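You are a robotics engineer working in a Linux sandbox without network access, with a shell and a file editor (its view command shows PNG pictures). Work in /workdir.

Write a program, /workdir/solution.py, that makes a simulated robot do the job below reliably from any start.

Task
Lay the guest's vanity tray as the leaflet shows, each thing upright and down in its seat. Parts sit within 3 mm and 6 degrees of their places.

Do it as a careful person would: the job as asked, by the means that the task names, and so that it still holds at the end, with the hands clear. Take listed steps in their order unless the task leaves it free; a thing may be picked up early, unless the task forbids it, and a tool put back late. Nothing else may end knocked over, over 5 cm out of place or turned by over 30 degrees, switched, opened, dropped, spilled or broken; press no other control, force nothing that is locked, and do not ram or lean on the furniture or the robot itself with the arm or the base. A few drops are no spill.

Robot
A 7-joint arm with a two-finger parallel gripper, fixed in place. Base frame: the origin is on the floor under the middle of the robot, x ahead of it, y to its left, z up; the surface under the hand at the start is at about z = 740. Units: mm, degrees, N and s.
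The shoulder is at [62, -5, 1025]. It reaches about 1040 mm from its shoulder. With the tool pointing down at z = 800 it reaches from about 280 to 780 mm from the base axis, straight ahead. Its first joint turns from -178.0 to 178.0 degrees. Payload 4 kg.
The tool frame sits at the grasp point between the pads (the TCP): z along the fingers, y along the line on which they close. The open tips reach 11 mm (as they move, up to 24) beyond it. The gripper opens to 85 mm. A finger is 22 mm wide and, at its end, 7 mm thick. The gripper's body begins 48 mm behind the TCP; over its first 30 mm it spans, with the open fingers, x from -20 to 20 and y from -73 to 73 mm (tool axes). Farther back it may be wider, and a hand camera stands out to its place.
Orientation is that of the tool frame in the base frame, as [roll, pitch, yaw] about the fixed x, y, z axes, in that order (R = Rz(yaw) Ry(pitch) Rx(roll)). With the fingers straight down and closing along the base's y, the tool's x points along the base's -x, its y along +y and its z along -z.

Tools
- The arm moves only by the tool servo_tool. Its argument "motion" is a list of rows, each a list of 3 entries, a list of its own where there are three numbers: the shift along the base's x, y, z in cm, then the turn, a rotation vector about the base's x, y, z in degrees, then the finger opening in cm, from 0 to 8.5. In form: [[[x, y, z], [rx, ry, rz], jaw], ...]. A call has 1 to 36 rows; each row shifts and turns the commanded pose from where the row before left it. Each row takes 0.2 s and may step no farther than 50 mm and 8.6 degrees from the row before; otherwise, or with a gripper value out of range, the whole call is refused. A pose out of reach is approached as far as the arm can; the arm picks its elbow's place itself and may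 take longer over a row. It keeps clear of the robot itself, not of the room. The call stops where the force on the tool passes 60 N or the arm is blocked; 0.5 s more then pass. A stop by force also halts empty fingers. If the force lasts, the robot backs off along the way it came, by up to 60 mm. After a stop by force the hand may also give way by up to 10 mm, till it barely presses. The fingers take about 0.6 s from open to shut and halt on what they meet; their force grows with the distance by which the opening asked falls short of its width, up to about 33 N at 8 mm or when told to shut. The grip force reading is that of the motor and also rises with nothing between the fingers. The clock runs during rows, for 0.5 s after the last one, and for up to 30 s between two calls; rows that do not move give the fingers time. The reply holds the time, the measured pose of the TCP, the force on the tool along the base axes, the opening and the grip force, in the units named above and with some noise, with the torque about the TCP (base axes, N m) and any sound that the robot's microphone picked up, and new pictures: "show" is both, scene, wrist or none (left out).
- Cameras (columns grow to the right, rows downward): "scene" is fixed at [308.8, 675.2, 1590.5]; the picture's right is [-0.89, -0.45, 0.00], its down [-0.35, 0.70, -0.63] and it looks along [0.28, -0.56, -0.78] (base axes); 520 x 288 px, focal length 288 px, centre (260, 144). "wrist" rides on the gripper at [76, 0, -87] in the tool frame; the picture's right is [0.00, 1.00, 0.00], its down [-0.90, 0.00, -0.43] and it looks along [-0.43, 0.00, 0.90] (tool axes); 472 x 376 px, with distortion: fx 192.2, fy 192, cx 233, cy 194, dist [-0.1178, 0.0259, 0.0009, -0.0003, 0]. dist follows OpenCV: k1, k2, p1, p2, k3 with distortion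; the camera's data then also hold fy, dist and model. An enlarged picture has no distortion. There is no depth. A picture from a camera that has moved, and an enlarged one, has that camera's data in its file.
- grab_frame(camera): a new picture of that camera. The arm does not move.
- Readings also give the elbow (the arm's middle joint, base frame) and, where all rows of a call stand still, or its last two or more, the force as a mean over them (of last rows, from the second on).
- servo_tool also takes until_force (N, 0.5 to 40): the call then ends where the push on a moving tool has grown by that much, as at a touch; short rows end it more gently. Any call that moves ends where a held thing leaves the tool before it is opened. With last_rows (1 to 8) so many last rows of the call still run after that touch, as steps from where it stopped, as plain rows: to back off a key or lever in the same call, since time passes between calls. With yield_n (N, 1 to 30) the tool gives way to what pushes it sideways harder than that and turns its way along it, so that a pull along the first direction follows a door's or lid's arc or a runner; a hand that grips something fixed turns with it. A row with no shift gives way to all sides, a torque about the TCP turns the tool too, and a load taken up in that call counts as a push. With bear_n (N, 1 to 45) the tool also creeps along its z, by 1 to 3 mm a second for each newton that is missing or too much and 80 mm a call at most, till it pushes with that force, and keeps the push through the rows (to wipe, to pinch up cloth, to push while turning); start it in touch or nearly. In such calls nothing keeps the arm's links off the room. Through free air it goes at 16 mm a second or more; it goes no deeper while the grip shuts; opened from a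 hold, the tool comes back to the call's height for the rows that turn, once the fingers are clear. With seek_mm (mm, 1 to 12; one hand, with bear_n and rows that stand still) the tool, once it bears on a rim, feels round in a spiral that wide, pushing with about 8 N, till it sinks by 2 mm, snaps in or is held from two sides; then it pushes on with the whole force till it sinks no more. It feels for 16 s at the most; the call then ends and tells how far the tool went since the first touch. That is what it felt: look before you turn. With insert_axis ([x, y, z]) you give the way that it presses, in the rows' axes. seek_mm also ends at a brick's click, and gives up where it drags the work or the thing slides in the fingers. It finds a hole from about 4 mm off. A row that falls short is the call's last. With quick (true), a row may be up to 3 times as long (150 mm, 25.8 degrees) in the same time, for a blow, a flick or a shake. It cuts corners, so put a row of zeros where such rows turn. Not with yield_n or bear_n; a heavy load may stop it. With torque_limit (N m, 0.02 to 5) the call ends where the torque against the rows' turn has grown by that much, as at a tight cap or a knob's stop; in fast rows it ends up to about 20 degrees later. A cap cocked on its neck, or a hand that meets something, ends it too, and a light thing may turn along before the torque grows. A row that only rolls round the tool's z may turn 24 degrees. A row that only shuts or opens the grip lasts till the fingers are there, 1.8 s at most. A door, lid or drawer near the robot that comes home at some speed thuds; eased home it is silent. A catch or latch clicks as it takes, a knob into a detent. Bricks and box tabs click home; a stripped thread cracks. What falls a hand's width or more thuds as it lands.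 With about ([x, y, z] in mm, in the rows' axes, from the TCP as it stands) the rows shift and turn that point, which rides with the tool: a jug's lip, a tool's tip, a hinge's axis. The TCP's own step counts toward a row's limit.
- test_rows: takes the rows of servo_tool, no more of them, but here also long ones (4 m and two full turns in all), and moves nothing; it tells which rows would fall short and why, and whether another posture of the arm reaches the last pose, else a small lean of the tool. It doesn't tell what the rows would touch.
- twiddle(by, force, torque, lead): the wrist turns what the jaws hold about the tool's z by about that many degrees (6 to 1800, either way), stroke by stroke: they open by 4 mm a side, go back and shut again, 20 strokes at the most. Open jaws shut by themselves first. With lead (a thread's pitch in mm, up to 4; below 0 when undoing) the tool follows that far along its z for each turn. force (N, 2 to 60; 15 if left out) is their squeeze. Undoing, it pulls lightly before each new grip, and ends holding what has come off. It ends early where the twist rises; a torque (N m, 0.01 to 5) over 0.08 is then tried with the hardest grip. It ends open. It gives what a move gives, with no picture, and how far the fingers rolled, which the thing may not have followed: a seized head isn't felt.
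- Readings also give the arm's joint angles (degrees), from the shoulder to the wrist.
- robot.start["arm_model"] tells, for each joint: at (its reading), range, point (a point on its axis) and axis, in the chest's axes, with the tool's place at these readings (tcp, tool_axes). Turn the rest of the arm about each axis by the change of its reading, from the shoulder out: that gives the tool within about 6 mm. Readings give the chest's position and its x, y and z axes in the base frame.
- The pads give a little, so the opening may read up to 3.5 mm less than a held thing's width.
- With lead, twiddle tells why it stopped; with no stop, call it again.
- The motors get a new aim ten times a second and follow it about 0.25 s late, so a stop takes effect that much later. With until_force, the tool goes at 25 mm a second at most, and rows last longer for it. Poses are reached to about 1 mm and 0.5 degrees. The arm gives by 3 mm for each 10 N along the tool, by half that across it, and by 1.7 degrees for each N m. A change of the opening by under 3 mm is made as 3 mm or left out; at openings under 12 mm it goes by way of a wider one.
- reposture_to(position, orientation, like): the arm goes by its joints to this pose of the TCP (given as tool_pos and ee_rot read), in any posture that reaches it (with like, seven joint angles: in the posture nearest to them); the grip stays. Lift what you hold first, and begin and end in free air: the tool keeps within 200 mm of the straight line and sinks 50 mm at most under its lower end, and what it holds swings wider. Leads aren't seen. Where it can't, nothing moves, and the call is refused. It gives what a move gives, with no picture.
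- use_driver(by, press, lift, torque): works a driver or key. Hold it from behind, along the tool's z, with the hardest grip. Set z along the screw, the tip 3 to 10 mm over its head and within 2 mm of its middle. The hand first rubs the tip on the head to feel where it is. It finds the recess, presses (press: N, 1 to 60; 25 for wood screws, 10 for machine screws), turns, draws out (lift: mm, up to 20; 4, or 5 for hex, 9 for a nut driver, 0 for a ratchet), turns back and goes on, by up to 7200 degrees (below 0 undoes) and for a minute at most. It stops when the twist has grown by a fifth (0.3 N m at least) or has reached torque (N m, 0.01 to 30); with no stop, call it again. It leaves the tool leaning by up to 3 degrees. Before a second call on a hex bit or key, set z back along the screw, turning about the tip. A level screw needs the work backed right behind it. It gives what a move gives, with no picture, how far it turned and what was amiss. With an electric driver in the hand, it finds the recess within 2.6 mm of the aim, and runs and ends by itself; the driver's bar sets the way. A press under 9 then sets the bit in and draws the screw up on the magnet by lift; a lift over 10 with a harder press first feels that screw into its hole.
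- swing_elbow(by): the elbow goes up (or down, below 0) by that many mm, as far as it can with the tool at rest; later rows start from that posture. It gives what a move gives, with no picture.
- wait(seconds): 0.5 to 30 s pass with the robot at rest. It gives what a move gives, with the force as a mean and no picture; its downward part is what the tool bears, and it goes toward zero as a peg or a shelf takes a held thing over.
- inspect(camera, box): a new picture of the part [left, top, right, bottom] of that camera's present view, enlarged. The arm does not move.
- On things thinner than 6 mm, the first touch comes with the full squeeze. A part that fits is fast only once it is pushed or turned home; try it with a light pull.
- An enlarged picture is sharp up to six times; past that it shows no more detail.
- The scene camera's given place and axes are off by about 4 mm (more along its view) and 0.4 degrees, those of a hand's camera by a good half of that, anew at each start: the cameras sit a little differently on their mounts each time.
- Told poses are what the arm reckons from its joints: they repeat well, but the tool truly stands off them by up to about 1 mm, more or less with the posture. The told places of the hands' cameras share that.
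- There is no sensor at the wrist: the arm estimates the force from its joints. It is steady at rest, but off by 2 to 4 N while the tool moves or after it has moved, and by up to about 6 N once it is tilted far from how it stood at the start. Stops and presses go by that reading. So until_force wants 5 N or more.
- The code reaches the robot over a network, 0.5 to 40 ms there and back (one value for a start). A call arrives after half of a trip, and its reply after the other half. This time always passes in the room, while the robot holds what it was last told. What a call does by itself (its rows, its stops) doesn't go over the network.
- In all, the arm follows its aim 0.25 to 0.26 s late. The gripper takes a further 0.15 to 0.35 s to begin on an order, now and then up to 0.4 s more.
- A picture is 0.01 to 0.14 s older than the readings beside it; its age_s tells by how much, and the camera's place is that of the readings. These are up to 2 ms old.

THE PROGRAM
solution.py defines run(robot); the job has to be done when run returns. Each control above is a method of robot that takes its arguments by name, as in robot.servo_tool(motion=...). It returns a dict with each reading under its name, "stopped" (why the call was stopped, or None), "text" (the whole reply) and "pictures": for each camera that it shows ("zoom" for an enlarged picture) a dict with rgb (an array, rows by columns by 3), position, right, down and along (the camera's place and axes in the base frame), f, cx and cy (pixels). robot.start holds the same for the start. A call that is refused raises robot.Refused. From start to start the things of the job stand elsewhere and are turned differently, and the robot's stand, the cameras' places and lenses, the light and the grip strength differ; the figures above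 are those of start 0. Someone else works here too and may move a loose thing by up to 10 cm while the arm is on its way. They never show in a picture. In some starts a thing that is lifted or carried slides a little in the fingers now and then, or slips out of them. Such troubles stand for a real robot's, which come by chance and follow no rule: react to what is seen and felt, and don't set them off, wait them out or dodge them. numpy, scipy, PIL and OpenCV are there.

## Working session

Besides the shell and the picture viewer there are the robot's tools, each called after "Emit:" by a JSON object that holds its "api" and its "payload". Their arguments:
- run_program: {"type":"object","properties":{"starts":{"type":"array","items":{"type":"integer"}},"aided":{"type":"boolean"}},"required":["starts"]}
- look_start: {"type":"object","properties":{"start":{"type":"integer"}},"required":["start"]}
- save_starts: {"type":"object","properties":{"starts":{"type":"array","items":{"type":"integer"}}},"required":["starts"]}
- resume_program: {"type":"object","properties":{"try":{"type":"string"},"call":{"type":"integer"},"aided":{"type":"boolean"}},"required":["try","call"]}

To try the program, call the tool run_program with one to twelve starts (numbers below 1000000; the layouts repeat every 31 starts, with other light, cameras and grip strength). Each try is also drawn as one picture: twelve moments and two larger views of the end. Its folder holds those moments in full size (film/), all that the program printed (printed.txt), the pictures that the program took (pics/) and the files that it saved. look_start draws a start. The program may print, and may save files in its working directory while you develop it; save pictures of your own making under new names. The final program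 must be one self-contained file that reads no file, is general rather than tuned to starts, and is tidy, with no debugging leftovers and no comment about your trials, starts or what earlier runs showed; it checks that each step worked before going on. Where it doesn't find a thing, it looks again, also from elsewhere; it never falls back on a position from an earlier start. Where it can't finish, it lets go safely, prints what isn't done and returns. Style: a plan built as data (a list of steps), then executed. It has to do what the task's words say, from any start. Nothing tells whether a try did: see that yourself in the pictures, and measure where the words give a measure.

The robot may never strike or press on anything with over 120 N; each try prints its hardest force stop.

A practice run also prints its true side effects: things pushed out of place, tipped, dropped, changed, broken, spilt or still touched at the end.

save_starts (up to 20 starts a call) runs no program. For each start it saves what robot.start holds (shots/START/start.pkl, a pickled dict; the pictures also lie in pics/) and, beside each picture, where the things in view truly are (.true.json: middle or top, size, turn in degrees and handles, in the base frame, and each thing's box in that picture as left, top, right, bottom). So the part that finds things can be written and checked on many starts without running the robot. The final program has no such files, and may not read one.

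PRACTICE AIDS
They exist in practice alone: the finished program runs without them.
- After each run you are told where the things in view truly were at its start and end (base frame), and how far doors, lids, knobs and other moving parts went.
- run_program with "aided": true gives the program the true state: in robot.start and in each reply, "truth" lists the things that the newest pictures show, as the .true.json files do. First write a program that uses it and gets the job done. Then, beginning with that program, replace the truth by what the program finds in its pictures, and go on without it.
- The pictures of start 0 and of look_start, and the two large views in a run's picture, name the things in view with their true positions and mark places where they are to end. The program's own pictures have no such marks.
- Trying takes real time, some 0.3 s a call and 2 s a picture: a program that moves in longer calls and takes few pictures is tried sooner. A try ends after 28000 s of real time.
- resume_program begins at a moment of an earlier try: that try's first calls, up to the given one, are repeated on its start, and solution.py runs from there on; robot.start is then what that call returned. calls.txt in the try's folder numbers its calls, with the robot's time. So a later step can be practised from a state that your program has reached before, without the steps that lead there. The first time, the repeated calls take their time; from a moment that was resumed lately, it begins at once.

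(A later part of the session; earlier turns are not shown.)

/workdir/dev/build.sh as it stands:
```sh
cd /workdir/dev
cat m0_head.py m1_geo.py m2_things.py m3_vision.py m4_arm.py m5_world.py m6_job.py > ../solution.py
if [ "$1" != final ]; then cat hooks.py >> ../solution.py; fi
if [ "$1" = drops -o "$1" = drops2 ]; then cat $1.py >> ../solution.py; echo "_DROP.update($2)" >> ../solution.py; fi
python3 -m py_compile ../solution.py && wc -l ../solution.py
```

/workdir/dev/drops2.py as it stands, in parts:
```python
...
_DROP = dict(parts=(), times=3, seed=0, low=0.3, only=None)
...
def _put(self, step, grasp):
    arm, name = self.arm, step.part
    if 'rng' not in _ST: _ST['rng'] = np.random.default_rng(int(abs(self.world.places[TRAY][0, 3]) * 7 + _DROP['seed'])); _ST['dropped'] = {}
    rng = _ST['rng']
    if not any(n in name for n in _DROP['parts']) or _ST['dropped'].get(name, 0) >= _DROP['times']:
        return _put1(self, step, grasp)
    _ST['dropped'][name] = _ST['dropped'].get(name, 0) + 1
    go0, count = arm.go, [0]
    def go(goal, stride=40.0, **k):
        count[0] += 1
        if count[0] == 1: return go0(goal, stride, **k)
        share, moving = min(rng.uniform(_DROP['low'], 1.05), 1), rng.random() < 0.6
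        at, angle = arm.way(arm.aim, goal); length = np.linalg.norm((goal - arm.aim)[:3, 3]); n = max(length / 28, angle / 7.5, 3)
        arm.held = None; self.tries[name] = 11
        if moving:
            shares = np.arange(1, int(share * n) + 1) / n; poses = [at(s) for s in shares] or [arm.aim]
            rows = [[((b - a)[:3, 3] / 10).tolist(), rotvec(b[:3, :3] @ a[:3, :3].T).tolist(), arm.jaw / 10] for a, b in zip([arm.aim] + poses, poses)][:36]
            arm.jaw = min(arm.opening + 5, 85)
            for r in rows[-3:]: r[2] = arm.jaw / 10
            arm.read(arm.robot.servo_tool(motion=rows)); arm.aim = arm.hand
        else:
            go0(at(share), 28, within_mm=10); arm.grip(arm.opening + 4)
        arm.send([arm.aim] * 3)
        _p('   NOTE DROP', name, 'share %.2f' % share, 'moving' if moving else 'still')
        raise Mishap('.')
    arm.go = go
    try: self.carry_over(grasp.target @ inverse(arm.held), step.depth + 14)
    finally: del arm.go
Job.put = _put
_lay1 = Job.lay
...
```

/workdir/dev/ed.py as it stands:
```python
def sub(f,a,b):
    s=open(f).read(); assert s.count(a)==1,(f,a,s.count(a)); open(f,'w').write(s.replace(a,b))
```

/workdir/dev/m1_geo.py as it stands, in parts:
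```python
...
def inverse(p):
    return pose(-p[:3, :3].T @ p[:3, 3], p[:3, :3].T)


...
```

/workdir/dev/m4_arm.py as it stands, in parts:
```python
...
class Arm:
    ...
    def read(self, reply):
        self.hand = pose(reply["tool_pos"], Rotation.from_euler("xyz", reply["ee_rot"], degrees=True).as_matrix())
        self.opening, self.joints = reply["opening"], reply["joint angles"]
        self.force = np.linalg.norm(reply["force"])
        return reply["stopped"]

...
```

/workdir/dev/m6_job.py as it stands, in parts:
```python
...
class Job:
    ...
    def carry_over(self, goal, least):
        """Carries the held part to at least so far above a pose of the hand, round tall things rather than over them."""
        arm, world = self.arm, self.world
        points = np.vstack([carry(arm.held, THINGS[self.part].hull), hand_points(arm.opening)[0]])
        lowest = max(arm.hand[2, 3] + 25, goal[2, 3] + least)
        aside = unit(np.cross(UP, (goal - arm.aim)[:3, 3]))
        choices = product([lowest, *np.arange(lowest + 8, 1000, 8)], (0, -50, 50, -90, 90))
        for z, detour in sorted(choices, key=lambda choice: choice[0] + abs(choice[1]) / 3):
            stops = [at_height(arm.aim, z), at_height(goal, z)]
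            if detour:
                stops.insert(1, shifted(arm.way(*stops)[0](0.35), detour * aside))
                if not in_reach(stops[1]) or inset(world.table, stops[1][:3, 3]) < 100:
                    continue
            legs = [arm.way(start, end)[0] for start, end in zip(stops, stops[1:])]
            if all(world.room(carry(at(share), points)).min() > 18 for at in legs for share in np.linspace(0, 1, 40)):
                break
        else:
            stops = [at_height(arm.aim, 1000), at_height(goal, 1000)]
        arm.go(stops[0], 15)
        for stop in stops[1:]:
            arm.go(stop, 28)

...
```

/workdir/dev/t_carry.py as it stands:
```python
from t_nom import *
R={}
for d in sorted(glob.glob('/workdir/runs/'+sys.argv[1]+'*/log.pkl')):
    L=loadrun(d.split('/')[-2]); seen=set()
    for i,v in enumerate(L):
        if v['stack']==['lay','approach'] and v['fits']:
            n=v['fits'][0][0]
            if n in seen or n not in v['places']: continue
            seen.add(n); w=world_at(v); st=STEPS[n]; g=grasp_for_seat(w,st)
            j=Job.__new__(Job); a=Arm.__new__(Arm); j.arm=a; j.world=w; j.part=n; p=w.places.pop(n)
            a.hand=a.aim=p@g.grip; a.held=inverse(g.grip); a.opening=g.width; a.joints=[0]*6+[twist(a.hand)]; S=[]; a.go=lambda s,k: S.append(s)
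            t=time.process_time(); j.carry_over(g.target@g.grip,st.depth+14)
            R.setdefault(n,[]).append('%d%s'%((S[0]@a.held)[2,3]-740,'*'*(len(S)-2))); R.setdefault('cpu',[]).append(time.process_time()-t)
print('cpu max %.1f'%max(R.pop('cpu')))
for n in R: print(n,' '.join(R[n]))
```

```bash
cd /workdir/dev; python3 - <<'E'
from ed import sub
f='m6_job.py'
sub(f,'''(0, -50, 50, -90, 90))
        for z, detour in sorted(choices, key=lambda choice: choice[0] + abs(choice[1]) / 3):''','''(0, -50, 50, -90, 90), (0.4, 0.15))
        for z, detour, early in sorted(choices, key=lambda choice: choice[0] + abs(choice[1]) / 3):''')
sub(f,"[0](0.35), detour","[0](early), detour")
E
python3 t_carry.py 024 > /tmp/a.txt & python3 t_carry.py 025 > /tmp/b.txt; wait; grep -hE 'cpu|cotton|rins' /tmp/a.txt /tmp/b.txt
python3 - <<'E'
import sys; sys.path.insert(0,'/workdir/dev')
from ed import sub
s=open('/workdir/dev/drops2.py').read()
a,b=s.index("    go0, count = arm.go"),s.index("        at, angle = arm.way")
s=s[:a]+'''    go0, stops = arm.go, []
    arm.go = lambda goal, *a, **k: stops.append(goal)
    try: self.carry_over(grasp.target @ inverse(arm.held), step.depth + 14)
    finally: del arm.go
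    share, moving = min(rng.uniform(_DROP['low'], 1.05), 1), rng.random() < 0.6
    arm.go(stops[0], 15); goal = stops[-1]
    if len(stops) > 2:
        a, b = (np.linalg.norm((q - p)[:3, 3]) for p, q in zip(stops, stops[1:])); s = share * (a + b)
        if s < a: goal, share = stops[1], s / a
        else: arm.go(stops[1], 28); share = (s - a) / b
    if True:
'''+s[b:]
a,b=s.index("    arm.go = go\n"),s.index("Job.put = _put")
s=s[:a]+s[b:]
open('/workdir/dev/drops2.py','w').write(s)
E
bash build.sh drops2 "dict(parts=['cotton'], times=5, only=5, low=0.15)"
```

```text
cpu max 1.0
cotton jar 104 56* 104 48* 56* 56* 112 64* 56* 48* 48* 56*
rinsing cup 64 64* 64* 64* 64* 64* 64 64 64* 64* 64* 64*
cpu max 1.2
cotton jar 64* 104 112 56* 104 56* 104 112 56* 56* 112 56*
rinsing cup 64* 64* 64* 64* 64 64* 64* 64* 64* 64* 64* 64*
2017 ../solution.py
```

Emit:
{"api": "run_program", "payload": {"starts": [167,161,170,173], "aided": true}}

```text
start 167: the program ran to its end; ended at 982 s after 482 calls; force stops 0; side effects: none; picture: runs/060_start167/film.png
truly, at the start (base frame, mm): vanity tray middle [543.0, 135.0, 751.0], turned -88.0 degrees; divider strip middle [498.0, 335.0, 762.0], turned -169.0 degrees; soap rest middle [422.0, 411.0, 756.0], turned -79.0 degrees; guest soap middle [540.0, 435.0, 760.0], turned -79.0 degrees; lotion miniature middle [541.0, -86.0, 785.0], turned -86.0 degrees; cotton jar middle [633.0, -174.0, 780.0], turned -86.0 degrees; jar stopper middle [543.0, -180.0, 759.0], turned -86.0 degrees; pumice stone middle [469.0, -128.0, 758.0], turned -86.0 degrees; rinsing cup middle [626.0, -80.0, 786.0], turned -86.0 degrees; jar parts tray middle [555.0, -132.0, 746.0], turned -86.0 degrees
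truly, at the end (base frame, mm): vanity tray middle [544.0, 137.0, 751.0], turned -88.0 degrees; divider strip middle [537.0, 136.0, 764.0], turned -88.0 degrees; soap rest middle [593.0, 188.0, 758.0], turned -88.0 degrees; guest soap middle [593.0, 189.0, 766.0], turned -87.0 degrees; lotion miniature middle [596.0, 136.0, 787.0], turned -103.0 degrees; cotton jar middle [597.0, 79.0, 782.0], turned -121.0 degrees; jar stopper middle [543.0, -180.0, 759.0], turned -86.0 degrees; pumice stone middle [469.0, -128.0, 758.0], turned -86.0 degrees; rinsing cup middle [626.0, -80.0, 786.0], turned -86.0 degrees; jar parts tray middle [555.0, -132.0, 746.0], turned -86.0 degrees; soap parts tray middle [487.0, 388.0, 748.0], turned -79.0 degrees; vanity tray leaflet middle [885.0, 191.0, 873.0], turned -73.0 degrees
enough

start 161: the program ran to its end; ended at 922 s after 460 calls; force stops 0; side effects: none; picture: runs/060_start161/film.png
truly, at the start (base frame, mm): vanity tray middle [591.0, 73.0, 751.0], turned -73.0 degrees; divider strip middle [561.0, 287.0, 762.0], turned -173.0 degrees; soap rest middle [490.0, 369.0, 756.0], turned -83.0 degrees; guest soap middle [609.0, 384.0, 760.0], turned -83.0 degrees; lotion miniature middle [592.0, -165.0, 785.0], turned -101.0 degrees; cotton jar middle [659.0, -273.0, 780.0], turned -101.0 degrees; jar stopper middle [570.0, -257.0, 759.0], turned -101.0 degrees; pumice stone middle [512.0, -188.0, 758.0], turned -101.0 degrees; rinsing cup middle [676.0, -181.0, 786.0], turned -101.0 degrees; jar parts tray middle [594.0, -213.0, 746.0], turned -101.0 degrees
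truly, at the end (base frame, mm): vanity tray middle [591.0, 73.0, 751.0], turned -74.0 degrees; divider strip middle [585.0, 72.0, 764.0], turned 106.0 degrees; soap rest middle [626.0, 135.0, 758.0], turned -74.0 degrees; guest soap middle [625.0, 137.0, 766.0], turned -75.0 degrees; lotion miniature middle [642.0, 85.0, 787.0], turned -47.0 degrees; cotton jar middle [656.0, 31.0, 782.0], turned 152.0 degrees; jar stopper middle [569.0, -252.0, 759.0], turned -99.0 degrees; pumice stone middle [512.0, -188.0, 758.0], turned -101.0 degrees; rinsing cup middle [676.0, -181.0, 786.0], turned -101.0 degrees; soap parts tray middle [554.0, 342.0, 748.0], turned -83.0 degrees; jar parts tray middle [594.0, -213.0, 746.0], turned -101.0 degrees; vanity tray leaflet middle [931.0, -24.0, 873.0], turned -109.0 degrees
enough

start 170: the program ran to its end; ended at 789 s after 393 calls; force stops 0; side effects: none; picture: runs/060_start170/film.png
truly, at the start (base frame, mm): vanity tray middle [695.0, 97.0, 751.0], turned -74.0 degrees; divider strip middle [645.0, 340.0, 762.0], turned 161.0 degrees; soap rest middle [618.0, 444.0, 756.0], turned -109.0 degrees; guest soap middle [731.0, 405.0, 760.0], turned -109.0 degrees; lotion miniature middle [690.0, -137.0, 785.0], turned -81.0 degrees; cotton jar middle [789.0, -216.0, 780.0], turned -81.0 degrees; jar stopper middle [700.0, -231.0, 759.0], turned -81.0 degrees; pumice stone middle [622.0, -185.0, 758.0], turned -81.0 degrees; rinsing cup middle [774.0, -124.0, 786.0], turned -81.0 degrees
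truly, at the end (base frame, mm): vanity tray middle [695.0, 97.0, 751.0], turned -74.0 degrees; divider strip middle [688.0, 94.0, 764.0], turned 106.0 degrees; soap rest middle [730.0, 159.0, 758.0], turned -73.0 degrees; guest soap middle [730.0, 159.0, 766.0], turned -74.0 degrees; lotion miniature middle [745.0, 108.0, 787.0], turned -49.0 degrees; cotton jar middle [761.0, 55.0, 782.0], turned 69.0 degrees; jar stopper middle [700.0, -231.0, 759.0], turned -81.0 degrees; pumice stone middle [622.0, -185.0, 758.0], turned -81.0 degrees; rinsing cup middle [774.0, -124.0, 786.0], turned -81.0 degrees; soap parts tray middle [663.0, 392.0, 748.0], turned -109.0 degrees; jar parts tray middle [707.0, -182.0, 746.0], turned -81.0 degrees; vanity tray leaflet middle [1057.0, -8.0, 873.0], turned -94.0 degrees
enough

start 173: the program ran to its end; ended at 3583 s after 1922 calls; force stops 0; side effects: none; picture: runs/060_start173/film.png
truly, at the start (base frame, mm): vanity tray middle [649.0, 85.0, 751.0], turned -81.0 degrees; divider strip middle [629.0, 317.0, 762.0], turned -166.0 degrees; soap rest middle [549.0, 389.0, 756.0], turned -76.0 degrees; guest soap middle [665.0, 419.0, 760.0], turned -76.0 degrees; lotion miniature middle [649.0, -129.0, 785.0], turned -84.0 degrees; cotton jar middle [744.0, -213.0, 780.0], turned -84.0 degrees; jar stopper middle [655.0, -223.0, 759.0], turned -84.0 degrees; pumice stone middle [579.0, -174.0, 758.0], turned -84.0 degrees; rinsing cup middle [734.0, -119.0, 786.0], turned -84.0 degrees; jar parts tray middle [665.0, -174.0, 746.0], turned -84.0 degrees
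truly, at the end (base frame, mm): vanity tray middle [648.0, 86.0, 751.0], turned -81.0 degrees; divider strip middle [641.0, 85.0, 764.0], turned 99.0 degrees; soap rest middle [691.0, 143.0, 758.0], turned -81.0 degrees; guest soap middle [601.0, -374.0, 756.0], turned 145.0 degrees; lotion miniature middle [698.0, 91.0, 787.0], turned -62.0 degrees; cotton jar middle [589.0, 390.0, 780.0], turned -8.0 degrees; jar stopper middle [655.0, -223.0, 759.0], turned -84.0 degrees; pumice stone middle [579.0, -174.0, 758.0], turned -84.0 degrees; rinsing cup middle [734.0, -119.0, 786.0], turned -84.0 degrees; jar parts tray middle [665.0, -174.0, 746.0], turned -84.0 degrees; soap parts tray middle [619.0, 364.0, 748.0], turned -77.0 degrees
Not laid: guest soap, cotton jar, jar stopper, pumice stone, rinsing cup.
```

```bash
cd /workdir/dev; python3 cyc.py 060
```

```text
060_start161 enough
    jar #39 z764 t90 
    jar #51 z764 t90 ax2 !miniature
    jar #85 z780 t72 a A:miniature
    jar #126 z785 t19 a
    jar #145 z776 t1 OK
060_start167 enough
    jar #36 z771 t104 a
    jar #58 z778 t75 a [part slipped out] a
    jar #90 z771 t77 a !miniature
    jar #110 z783 t64 a A:miniature
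    jar #153 z780 t0 OK
060_start170 enough
    jar #42 z778 t61 a
    jar #62 z776 t79 a
    jar #82 z779 t72 a
    jar #102 z776 t91 a
    jar #122 z776 t0 OK
060_start173 Not laid: guest soap, cotton jar, jar st
    jar #42 z771 t104 a
    jar #62 z764 t90 
    jar #74 z764 t90 ax2 A:soapx8 [guest soap could not s] A:soapx8 [guest soap could not s] A:soapx8 [guest soap could not s] A:soapx2 [part slipped out] A:soapx6 [part slipped out] A:soapx8 [guest soap could not s] A:soapx5 [part slipped out] A:soapx8 [guest soap could not s] A:
```

```bash
cd /workdir/runs; f=060_start173/dbg.txt; n=$(grep -n 'NOTE DROP' $f | sed -n 3p | cut -d: -f1); sed -n "$n,\$p" $f | grep -E 'MOVED|MISHAP|^move_aside|NOTE|^take |^lay|^put|-> lean|6, 6, 3|^trace' | cut -c1-150 | head -40;  sed -n "$n,\$p" $f | grep -A40 -m2 '^trace guest' | tail -41 | cut -c1-130 | grep -E 'pic|fit'
```

```text
   NOTE DROP cotton jar share 0.53 moving
MISHAP lay .
   NOTE seated false cotton jar
   NOTE seated false guest soap
lay cotton jar
trace cotton jar
      fit cotton jar (3, 3, 3, 6, 6, 3) q=0.83/0.55 [683.4, 257.9, 762.9] yaw 102.1 tilt 89.4 by [-0.0, -0.0, 0.0]
move_aside cotton jar
   NOTE lean 105 opening 71.8 target [611.2, 361.1, 767.7] yaw -143.7 tilt 90.0
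take cotton jar
      MOVED cotton jar [719.0, 267.0, 765.0] yaw -80.0 tilt 92 [729.0, 800.0] was [719.0, 265.0, 764.0]
      MOVED cotton jar [588.0, 392.0, 767.0] yaw 36.0 tilt 90 [733.0, 802.0] was [589.0, 391.0, 770.0]
trace cotton jar
      fit cotton jar (3, 3, 3, 6, 6, 3) q=0.82/0.53 [608.0, 363.7, 767.1] yaw -143.6 tilt 90.3 by [-0.0, 0.0, -0.0]
move_aside cotton jar
   NOTE lean 45 opening 71.8 target [590.0, 390.0, 744.0] yaw 126.3 tilt 0.0
take cotton jar
trace cotton jar
   NOTE reposture
      fit cotton jar (3, 3, 3, 6, 6, 3) q=0.87/0.59 [589.0, 390.3, 744.1] yaw 1.0 tilt 0.3 by [-0.0, 0.0, 0.0]
lay guest soap
trace guest soap
      fit guest soap (3, 3, 3, 6, 6, 3) q=1.00/0.80 [692.2, 140.0, 750.0] yaw -81.3 tilt 1.4 by [0.0, -0.0, -0.0]
move_aside guest soap
   NOTE lean 0 opening 85 target [485.0, -45.0, 740.0] yaw -6.0 tilt 0.0
take guest soap
trace guest soap
      fit guest soap (3, 3, 3, 6, 6, 3) q=0.92/0.66 [485.5, -44.8, 739.6] yaw -6.1 tilt 0.9 by [0.0, -0.0, -0.0]
   NOTE no grasp
move_aside guest soap
   NOTE lean 0 opening 85 target [485.0, -45.0, 740.0] yaw 174.0 tilt 0.0
take guest soap
trace guest soap
      fit guest soap (3, 3, 3, 6, 6, 3) q=0.93/0.65 [486.0, -45.8, 739.7] yaw 173.7 tilt 1.0 by [0.0, -0.0, -0.0]
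   NOTE no grasp
move_aside guest soap
   NOTE lean 0 opening 85 target [525.0, -390.0, 740.0] yaw 140.0 tilt 0.0
take guest soap
trace guest soap
      fit guest soap (3, 3, 3, 6, 6, 3) q=0.95/0.67 [524.3, -391.1, 739.7] yaw 140.0 tilt 0.8 by [0.0, -0.0, 0.0]
  #304 pic 106
  #306 pic 107
  #308 pic 108
  #310 pic 109
      fit guest soap (5, 5, 3, 0, 0, 8) q=0.92/0.66 [485.3, -44.7, 739.6] yaw 173.8 tilt 0.0 by [1.5, 1.2, -4.4]
      fit guest soap (5, 5, 3, 0, 0, 8) q=0.55/0.37 [469.3, -45.1, 762.0] yaw -6.1 tilt 90.0 by [3.9, 1.1, -3.0]
      fit guest soap (5, 5, 3, 0, 0, 8) q=0.28/0.16 [458.9, -50.1, 775.1] yaw 84.5 tilt 90.0 by [1.3, 1.3, -2.9]
      fit guest soap (5, 5, 3, 0, 0, 8) q=0.92/0.66 [485.3, -44.7, 739.6] yaw 173.8 tilt 0.0 by [-0.8, 3.7, -4.4]
      fit guest soap (5, 5, 3, 0, 0, 8) q=0.52/0.38 [501.3, -46.4, 762.1] yaw 173.8 tilt 90.0 by [-1.6, 6.7, -2.9]
      fit guest soap (5, 5, 3, 0, 0, 8) q=0.22/0.16 [475.3, -53.6, 782.6] yaw 84.2 tilt 90.0 by [-6.2, -0.5, 4.6]
      fit guest soap (5, 5, 3, 0, 0, 8) q=0.92/0.66 [485.3, -44.7, 739.6] yaw 173.8 tilt 0.0 by [-2.2, -0.1, -4.4]
      fit guest soap (5, 5, 3, 0, 0, 8) q=0.53/0.38 [501.3, -46.4, 762.1] yaw 173.7 tilt 90.0 by [-1.9, 1.5, -2.9]
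      fit guest soap (5, 5, 3, 0, 0, 8) q=0.24/0.17 [470.5, -28.5, 774.6] yaw 84.2 tilt 90.0 by [-9.2, 7.9, -3.4]
      fit guest soap (5, 5, 3, 0, 0, 8) q=0.92/0.66 [485.3, -44.7, 739.6] yaw -6.2 tilt 0.0 by [1.2, -1.9, -4.4]
      fit guest soap (5, 5, 3, 0, 0, 8) q=0.57/0.37 [501.1, -48.5, 762.0] yaw 173.8 tilt 90.0 by [3.6, -3.2, -3.0]
      fit guest soap (5, 5, 3, 0, 0, 8) q=0.27/0.17 [460.5, -33.2, 776.0] yaw 83.0 tilt 90.0 by [-0.5, -1.9, -2.0]
      fit guest soap (5, 5, 6, 10, 10, 10) q=0.92/0.66 [485.5, -44.8, 739.6] yaw -6.1 tilt 0.8 by [0.5, -0.3, -0.4]
      fit guest soap (5, 5, 6, 10, 10, 10) q=0.92/0.66 [485.5, -44.8, 739.6] yaw 173.9 tilt 0.8 by [0.2, -0.1, -0.0]
      fit guest soap (5, 5, 6, 10, 10, 10) q=0.92/0.66 [485.5, -44.8, 739.6] yaw 173.9 tilt 0.8 by [0.2, -0.1, -0.0]
      fit guest soap (5, 5, 6, 10, 10, 10) q=0.92/0.66 [485.5, -44.8, 739.6] yaw -6.1 tilt 0.8 by [0.2, -0.1, -0.0]
      fit guest soap (5, 5, 6, 10, 10, 10) q=0.92/0.66 [485.5, -44.8, 739.6] yaw 173.9 tilt 0.8 by [0.2, -0.1, -0.0]
      fit guest soap (3, 3, 3, 6, 6, 3) q=0.92/0.66 [485.5, -44.8, 739.6] yaw -6.1 tilt 0.9 by [0.0, -0.0, -0.0]
  #312 pic 110
      fit guest soap (5, 5, 0, 0, 0, 5) q=0.98/0.74 [485.2, -44.6, 740.0] yaw 173.7 tilt 0.0 by [-0.2, 0.1, 0.0]
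      fit guest soap (5, 5, 0, 0, 0, 5) q=0.98/0.74 [485.2, -44.6, 740.0] yaw 173.7 tilt 0.0 by [-0.2, 0.1, 0.0]
  #314 pic 111
      fit guest soap (5, 5, 0, 0, 0, 5) q=0.87/0.58 [485.0, -45.4, 740.0] yaw 174.0 tilt 0.0 by [-0.1, -0.9, 0.0]
```

```bash
cd /workdir; ls; ls dev; wc -l dev/m*.py; cat dev/build.sh
```

```text
__pycache__
dev
ev.sh
f.sh
mont.py
pics
runs
seg.sh
shots
slips.sh
solution.py
start0
v
base0.py
build.sh
cal2.py
cal3.py
cal4.py
cal_parts.py
cal_tray.py
calib.py
chk.py
col.pkl
colstat.py
cyc.py
drops.py
drops2.py
ed.py
geo.py
h185.py
h52a.py
h9.py
h9b.py
hooks.py
lib.py
m0_head.py
m1_geo.py
m2_things.py
m3_vision.py
m4_arm.py
m5_world.py
m6_job.py
mk52.py
mkres.py
old
rect.py
show.py
t1.py
t_52.py
t_aim.py
t_carry.py
t_cm.py
t_col.py
t_col2.py
t_crop.py
t_cup.py
t_drift.py
t_edge.py
t_end.py
t_fin.py
t_free.py
t_g.py
t_g2.py
t_grasp.py
t_held.py
t_help.py
t_hover.py
t_leaf.py
t_leaf2.py
t_leaf3.py
t_leaf4.py
t_lean.py
t_lean2.py
t_merit.py
t_nom.py
t_plan.py
t_press.py
t_pum.py
t_pum2.py
t_pum3.py
t_raise.py
t_raise2.py
t_rest.py
t_rev.py
t_room.py
t_seat.py
t_seat2.py
t_seat3.py
t_sight.py
t_soap.py
t_sp.py
t_stop.py
t_stop2.py
t_survey.py
t_tab.py
t_tone.py
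t_tr2.py
t_tr3.py
t_trace.py
t_tray.py
t_way.py
t_wide.py
t_z.py
   25 dev/m0_head.py
  174 dev/m1_geo.py
  151 dev/m2_things.py
  430 dev/m3_vision.py
  171 dev/m4_arm.py
  339 dev/m5_world.py
  590 dev/m6_job.py
   19 dev/mk52.py
   18 dev/mkres.py
 1917 total
cd /workdir/dev
cat m0_head.py m1_geo.py m2_things.py m3_vision.py m4_arm.py m5_world.py m6_job.py > ../solution.py
if [ "$1" != final ]; then cat hooks.py >> ../solution.py; fi
if [ "$1" = drops -o "$1" = drops2 ]; then cat $1.py >> ../solution.py; echo "_DROP.update($2)" >> ../solution.py; fi
python3 -m py_compile ../solution.py && wc -l ../solution.py
```

```bash
cd /workdir/dev; cat m0_head.py m1_geo.py m2_things.py
```

```text
"""Lays the guest's vanity tray in the order of its leaflet.

Things are found by colour and outline, then measured by fitting their edges. Each part is measured
again in the fingers, in one picture with its seat, lowered under a force guard, and checked after it
is let go. Units are mm, degrees and N; a pose is a 4 x 4 matrix in the base frame.
"""
from dataclasses import dataclass
from functools import cache, cached_property
from itertools import product

import cv2
import numpy as np
from scipy.optimize import least_squares
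from scipy.spatial.transform import Rotation

UP = np.array([0.0, 0.0, 1.0])
TABLE_Z = 740.0
FLOORS = {"table": TABLE_Z, "slate": TABLE_Z + 4, "wood": TABLE_Z + 6}    # what a part may stand on, by its colour
RIM_Z = TABLE_Z + 14    # the top of a parts tray's rim


class Mishap(Exception):
    """A step did not go as planned."""


# ---------------------------------------------------------------- geometry

def unit(v):
    return v / np.maximum(np.linalg.norm(v, axis=-1, keepdims=True), 1e-9)


def turn(*rotvec):
    return Rotation.from_rotvec(rotvec, degrees=True).as_matrix()


def rotvec(matrix):
    return Rotation.from_matrix(matrix).as_rotvec(degrees=True)


def pose(place=(0, 0, 0), axes=None):
    out = np.eye(4)
    out[:3, 3] = place
    if axes is not None:
        out[:3, :3] = axes
    return out


def flat(x, y, z, yaw=0.0):
    return pose((x, y, z), turn(0, 0, yaw))


def inverse(p):
    return pose(-p[:3, :3].T @ p[:3, 3], p[:3, :3].T)


def carry(p, points):
    return np.asarray(points, float) @ p[:3, :3].T + p[:3, 3]


def shifted(p, by):
    return pose(p[:3, 3] + by, p[:3, :3])


def yaw_of(p):
    return np.degrees(np.arctan2(p[1, 0], p[0, 0]))


def tilt_of(p):
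    return np.degrees(np.arccos(np.clip(p[2, 2], -1, 1)))


def wrap(angle, period=360.0):
    return (angle + period / 2) % period - period / 2


class Solid:
    """An upright prism. An outline is a radius or a pair of half sides.

    A hole goes down to `floor`, and its mouth is chamfered down by `lead`.
    """

    def __init__(self, outline, z0, z1, hole=None, floor=None, lead=0.0, at=(0, 0), rounding=0.0):
        self.outline, self.z0, self.z1, self.rounding = outline, z0, z1, rounding
        self.hole, self.floor, self.lead = hole, z0 if floor is None else floor, lead
        self.at = np.array([at[0], at[1], 0.0])

    @staticmethod
    def ring(outline, step):
        """Points along an outline and their outward normals."""
        if np.isscalar(outline):
            count = 4 * int(np.ceil(1.6 * outline / step))
            angle = (np.arange(count) + 0.5) * 2 * np.pi / count
            normal = np.stack([np.cos(angle), np.sin(angle), 0 * angle], 1)
            return outline * normal, normal
        points, normals = [], []
        for axis in (0, 1):
            count = int(np.ceil(2 * outline[1 - axis] / step))
            for side in (-1, 1):
                p, n = np.zeros((count, 3)), np.zeros((count, 3))
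                p[:, 1 - axis] = ((2 * np.arange(count) + 1) / count - 1) * max(outline[1 - axis] - 1, 0.5)
                p[:, axis], n[:, axis] = side * outline[axis], side
                points.append(p)
                normals.append(n)
        return np.vstack(points), np.vstack(normals)

    def edges(self, eye, step):
        """Points on edges and contours as seen from eye, their tangents, and points just off them."""
        eye = eye - self.at
        r = self.rounding
        points, normals = self.ring(np.subtract(self.outline, r), step)
        found = [(points + z * UP, normals, np.tile(cap, (len(points), 1)))
                 for z, cap in ((self.z1 - r, UP), (self.z0 + r, -UP))]
        heights = np.linspace(self.z0 + r, self.z1 - r, int((self.z1 - self.z0) / step) + 2)[1:-1, None] * UP
        core = np.subtract(self.outline, r)
        if np.isscalar(core):
            bearing = np.arctan2(eye[1], eye[0])
            spread = np.arccos(min(self.outline / max(np.hypot(eye[0], eye[1]), 1e-6), 1.0))
            for side in (-1, 1):
                a = bearing + side * spread
                faces = [np.array([np.cos(a + d), np.sin(a + d), 0]) for d in (0, -0.3, 0.3)]
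                found.append((core * faces[0] + heights, *(np.tile(f, (len(heights), 1)) for f in faces[1:])))
        else:
            for sx, sy in ((1, 1), (1, -1), (-1, 1), (-1, -1)):
                faces = ([sx, 0.0, 0], [0, sy, 0.0])
                found.append(([sx * core[0], sy * core[1], 0] + heights, *(np.tile(f, (len(heights), 1)) for f in faces)))
        points, first, second = (np.vstack(column) for column in zip(*found))
        tangent, outward = unit(np.cross(first, second)), unit(first + second)
        sight = unit(eye - points)
        contour = np.sum(first * sight, 1) * np.sum(second * sight, 1) < 0
        across = unit(np.cross(tangent, sight))
        across *= np.sign(np.sum(across * outward, 1, keepdims=True))
        outward = np.where(contour[:, None], across, outward)
        keep = contour | (r < 2)
        points = points + r * outward
        probes = np.where(keep[:, None], points + 0.3 * outward, [0, 0, (self.z0 + self.z1) / 2])
        if self.hole is not None:
            ring, normals = self.ring(self.hole, step)
            along = np.cross(normals, UP)
            points = np.vstack([points, ring + (self.z1 - self.lead) * UP, ring + self.floor * UP])
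            probes = np.vstack([probes, ring + (self.z1 + 0.3) * UP, ring - 0.3 * normals + (self.floor + 0.3) * UP])
            tangent = np.vstack([tangent, along, along])
        return points + self.at, tangent, probes + self.at

    @staticmethod
    def span(outline, origin, rays):
        """Where rays enter and leave an endless prism."""
        if np.isscalar(outline):
            a = np.maximum(np.sum(rays[:, :2] ** 2, 1), 1e-9)
            b = rays[:, :2] @ origin[:2]
            square = b * b - a * (origin[:2] @ origin[:2] - outline ** 2)
            root = np.sqrt(np.maximum(square, 0))
            return (-b - root) / a, (-b + root) / a
        low = (-np.array(outline) - origin[:2]) / rays[:, :2]
        high = (np.array(outline) - origin[:2]) / rays[:, :2]
        return np.minimum(low, high).max(1), np.maximum(low, high).min(1)

    def hides(self, eye, points, grow=0.0):
        """Which points lie behind this solid, grown by `grow`, as seen from eye."""
        rays = points - eye
        rays = np.where(np.abs(rays) < 1e-6, 1e-6, rays)
        origin = eye - self.at
        low, high = (self.z0 - grow - origin[2]) / rays[:, 2], (self.z1 + grow - origin[2]) / rays[:, 2]
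        enter, leave = self.span(np.add(self.outline, grow), origin, rays)
        enter = np.maximum(np.maximum(enter, np.minimum(low, high)), 0)
        leave = np.minimum(np.minimum(leave, np.maximum(low, high)), 1)
        hidden = leave > enter
        if self.hole is not None:
            hole_in, hole_out = self.span(np.subtract(self.hole, grow), origin, rays)
            lowest = origin[2] + np.minimum(enter * rays[:, 2], leave * rays[:, 2])
            hidden &= (hole_in > enter) | (hole_out < leave) | (lowest < self.floor - 0.01)
        return hidden

    def distance(self, points):
        """How far points are from this solid; below 0 inside it."""
        p = points - self.at

        def beyond(outline):
            if np.isscalar(outline):
                return np.hypot(p[:, 0], p[:, 1]) - outline
            return joined(np.abs(p[:, 0]) - outline[0], np.abs(p[:, 1]) - outline[1])

        def joined(a, b):
            return np.hypot(np.maximum(a, 0), np.maximum(b, 0)) + np.minimum(np.maximum(a, b), 0)

        gap = joined(beyond(self.outline), np.maximum(p[:, 2] - self.z1, self.z0 - p[:, 2]))
        if self.hole is not None:
            gap = np.maximum(gap, -np.maximum(beyond(self.hole), self.floor - p[:, 2]))
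        return gap

    @cached_property
    def hull(self):
        """Points round the foot, the waist and the top."""
        ring = self.ring(self.outline, max(np.max(self.outline) / 10, 7))[0]
        if not np.isscalar(self.outline):
            corners = np.array([[1, 1, 0], [1, -1, 0], [-1, 1, 0], [-1, -1, 0]])
            ring = np.vstack([ring, corners * [*np.subtract(self.outline, 0.3 * self.rounding), 0]])
        return np.vstack([ring + self.at + z * UP for z in np.linspace(self.z0, self.z1, 3)])


# ---------------------------------------------------------------- the things and the plan

@dataclass
class Thing:
    """A shape with its origin in the middle of its foot."""
    solids: list
    colours: dict       # how much each colour speaks for it
    period: float       # the turn about its own z after which it is the same; 0 if it is round
    ways: tuple = ()    # rotation vectors of the ways in which it can lie on its side or lean

    @cached_property
    def hull(self):
        return np.vstack([solid.hull for solid in self.solids])

    @cached_property
    def core(self):
        """Points spread through its body."""
        return np.vstack([share * solid.hull + (1 - share) * solid.hull.mean(0)
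                          for solid in self.solids for share in (0.5, 0.85)])

    @cached_property
    def height(self):
        return self.hull[:, 2].max()

    @cached_property
    def middle(self):
        return self.height / 2 * UP

    @cached_property
    def radius(self):
        return np.linalg.norm(self.hull - self.middle, axis=1).max()

    @cached_property
    def flip(self):
        """The turn that swaps its ends."""
        return pose(self.height * UP, turn(180, 0, 0))

    def tipping(self, heading):
        """The tilt toward a heading beyond which it falls over."""
        spread = (self.hull - self.hull.mean(0)) @ turn(0, 0, heading)
        heights = [-(spread @ turn(0, tilt, 0)[2]).min() for tilt in range(0, 180, 2)]
        return 2 * np.argmax(np.diff(heights) < -0.05)

    def resting(self, x, y, z, axes):
        """Its pose with these axes, its middle over (x, y) and its lowest point at z."""
        middle = axes @ self.middle
        return pose((x - middle[0], y - middle[1], z - (self.hull @ axes[2]).min()), axes)


TRAY, LEAFLET = "vanity tray", "leaflet"
THINGS = {
    TRAY: Thing([Solid((101.8, 106.7), 0, 22, (95.2, 100.2), floor=6.4),
                 Solid((30.75, 43.75), 6.4, 14.4, (27.75, 40.75), lead=1.4, at=(-50, 51)),
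                 Solid((36.75, 21.75), 6.4, 14.4, (33.75, 18.75), lead=1.4, at=(42, -56)),
                 Solid(17.25, 6.4, 17.8, 13.75, lead=0.9, at=(3, 51)),
                 Solid(28.25, 6.4, 17.8, 24.75, lead=0.9, at=(59, 51)),
                 Solid(32.25, 6.4, 17.8, 28.75, lead=0.9, at=(-50, -56)),
                 *[Solid((4, 2.7), 6.4, 22, at=(x, y)) for x in (-91, 91) for y in (-0.75, -13.25)]],
                {"wood": 1, "yellow": 0, "brown": 0.3, "teal": 0, "pink": 0, "pale": 0, "black": 0}, 360),
    LEAFLET: Thing([Solid((210, 1.5), 0, 300)], {"paper": 1, "pale": -0.3}, 360),
    "divider strip": Thing([Solid((93.7, 2.7), 0, 35.8)], {"brown": 1}, 180, ((90, 0, 0),)),
    "soap rest": Thing([Solid((27.1, 40.1), 0, 23.5, (23.7, 37.3), floor=3)],
                       {"teal": 1, "pale": 0, "paper": 0.3, "slate": -0.5}, 180, ((90, 0, 0), (0, 90, 0))),
    "guest soap": Thing([Solid((21, 34), 0, 32, rounding=7.5)], {"yellow": 1}, 180, ((0, 90, 0), (90, 0, 0))),
    "lotion miniature": Thing([Solid(13.1, 0, 63.6, rounding=0.8), Solid(9.5, 65, 81.6, rounding=0.8)],
                              {"pink": 2, "pale": 0.4, "paper": 0.6}, 0, ((90, 0, 0), (68, 0, 0), (45, 0, 0), (22, 0, 0))),
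    "cotton jar": Thing([Solid(23.9, 0, 71.7, 20.5, floor=6, lead=1)],
                        {"teal": 1, "yellow": -0.2, "black": 0}, 0, ((90, 0, 0), (68, 0, 0), (22, 0, 0))),
    "jar stopper": Thing([Solid(19.8, 0, 8), Solid(24.4, 8, 14.4, rounding=1.2), Solid(8.1, 14.4, 29.5, rounding=2)],
                         {"brown": 1}, 0, ((135, 0, 0), (60, 0, 0))),
    "pumice stone": Thing([Solid((33.2, 18), 0, 27.6, rounding=5)], {"pale": 1, "paper": 1}, 180, ((90, 0, 0), (0, 90, 0))),
    "rinsing cup": Thing([Solid(28, 0, 84.6, 24.5, floor=6, lead=1)],
                         {"pale": 1, "paper": 1, "black": 0}, 0, ((90, 0, 0), (68, 0, 0), (22, 0, 0))),
}


@dataclass
class Step:
    """One picture of the leaflet."""
    part: str
    base: str           # what it is put into
    seat: tuple         # where its foot comes to stand, in the base's frame
    depth: float        # how far the seat's rim stands above that
    across: float       # the direction in the part's frame along which the fingers close
    width: float        # the part's width there
    tips: float         # how far above its foot the finger tips end
    play: float = 0.8   # how far it can shift in its seat
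    tight: bool = False     # whether it has to be pressed home


PLAN = [
    Step("divider strip", TRAY, (0, -7, 6), depth=16, across=90, width=6, tips=10),
    Step("soap rest", TRAY, (-50, 51, 6), depth=8.5, across=0, width=54, tips=12.5),
    Step("guest soap", "soap rest", (0, 0, 4), depth=19.5, across=0, width=42, tips=15, play=2.7),
    Step("lotion miniature", TRAY, (3, 51, 6), depth=12, across=0, width=26, tips=38),
    Step("cotton jar", TRAY, (59, 51, 6), depth=12, across=0, width=48, tips=42),
    Step("jar stopper", "cotton jar", (0, 0, 64), depth=8, across=0, width=16, tips=16, tight=True),
    Step("pumice stone", TRAY, (42, -56, 6), depth=8.5, across=90, width=36, tips=11),
    Step("rinsing cup", TRAY, (-50, -56, 6), depth=12, across=0, width=56, tips=54),
]
STEPS = {step.part: step for step in PLAN}


# ---------------------------------------------------------------- the hand's shape

FINGER_LENGTH = 46.0    # farther back from the tips, the links are in the way


def tip_reach(opening):
    """How far the finger tips reach beyond the TCP."""
    return np.sqrt(57.15 ** 2 - (opening / 2 - 5.5) ** 2) - 32.9


def hand_solids(opening):
    """What the hand hides from its camera, in the tool frame."""
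    tip, half = tip_reach(opening), opening / 2
    solids = [Solid((30, 75), -100, -62)]
    for side in (-1, 1):
        solids += [Solid((11, 4), tip - 45, tip, at=(0, side * (half + 4))),
                   Solid((12, 5), tip - 45, tip - 17, at=(0, side * (half + 12))),
                   Solid((19, 14), -70, tip - 39, at=(0, side * (half + 15))),
                   Solid((19, 35), -70, tip - 52, at=(0, side * (min(half, 13) + 35)))]
    return solids


@cache
def hand_points(opening):
    """Points on the hand's skin in the tool frame, and the room that each should be given."""
    tip, half = tip_reach(opening), opening / 2
    found = []
    for back, thickness, wide, room in ((0, 7.5, 11, 1), (9, 7.5, 11, 1), (18, 12, 11, 2), (28, 15, 12, 3),
                                        (38, 24, 19, 4), (50, 30, 20, 5)):
        found += [(x, side * (half + out), tip - back, room)
                  for x in np.linspace(-wide, wide, 5) for side in (-1, 1) for out in (0, thickness / 2, thickness)]
    found += [(x, y, -48, 6) for x in (-20, 0, 20) for y in np.linspace(-73, 73, 11)]
    found += [(x, y, z, 8) for x in (-80, -60, -40, 40, 60, 78, 95) for y in (-18, 0, 18) for z in (-72, -110)]
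    found += [(x, y, -150, 10) for x in (60, 85) for y in (-45, 0, 45)]
    found += [(47 * np.cos(a), 47 * np.sin(a), z, 10)
              for a in np.arange(12) * np.pi / 6 for z in (-75, -120, -170, -230, -310)]
    found = np.array(found)
    return found[:, :3], found[:, 3]


def tip_points(hand, opening):
    return carry(hand, hand_points(opening)[0][:30])


def lowest_tip(hand, opening):
    return carry(hand, hand_points(opening)[0])[:, 2].min()
```

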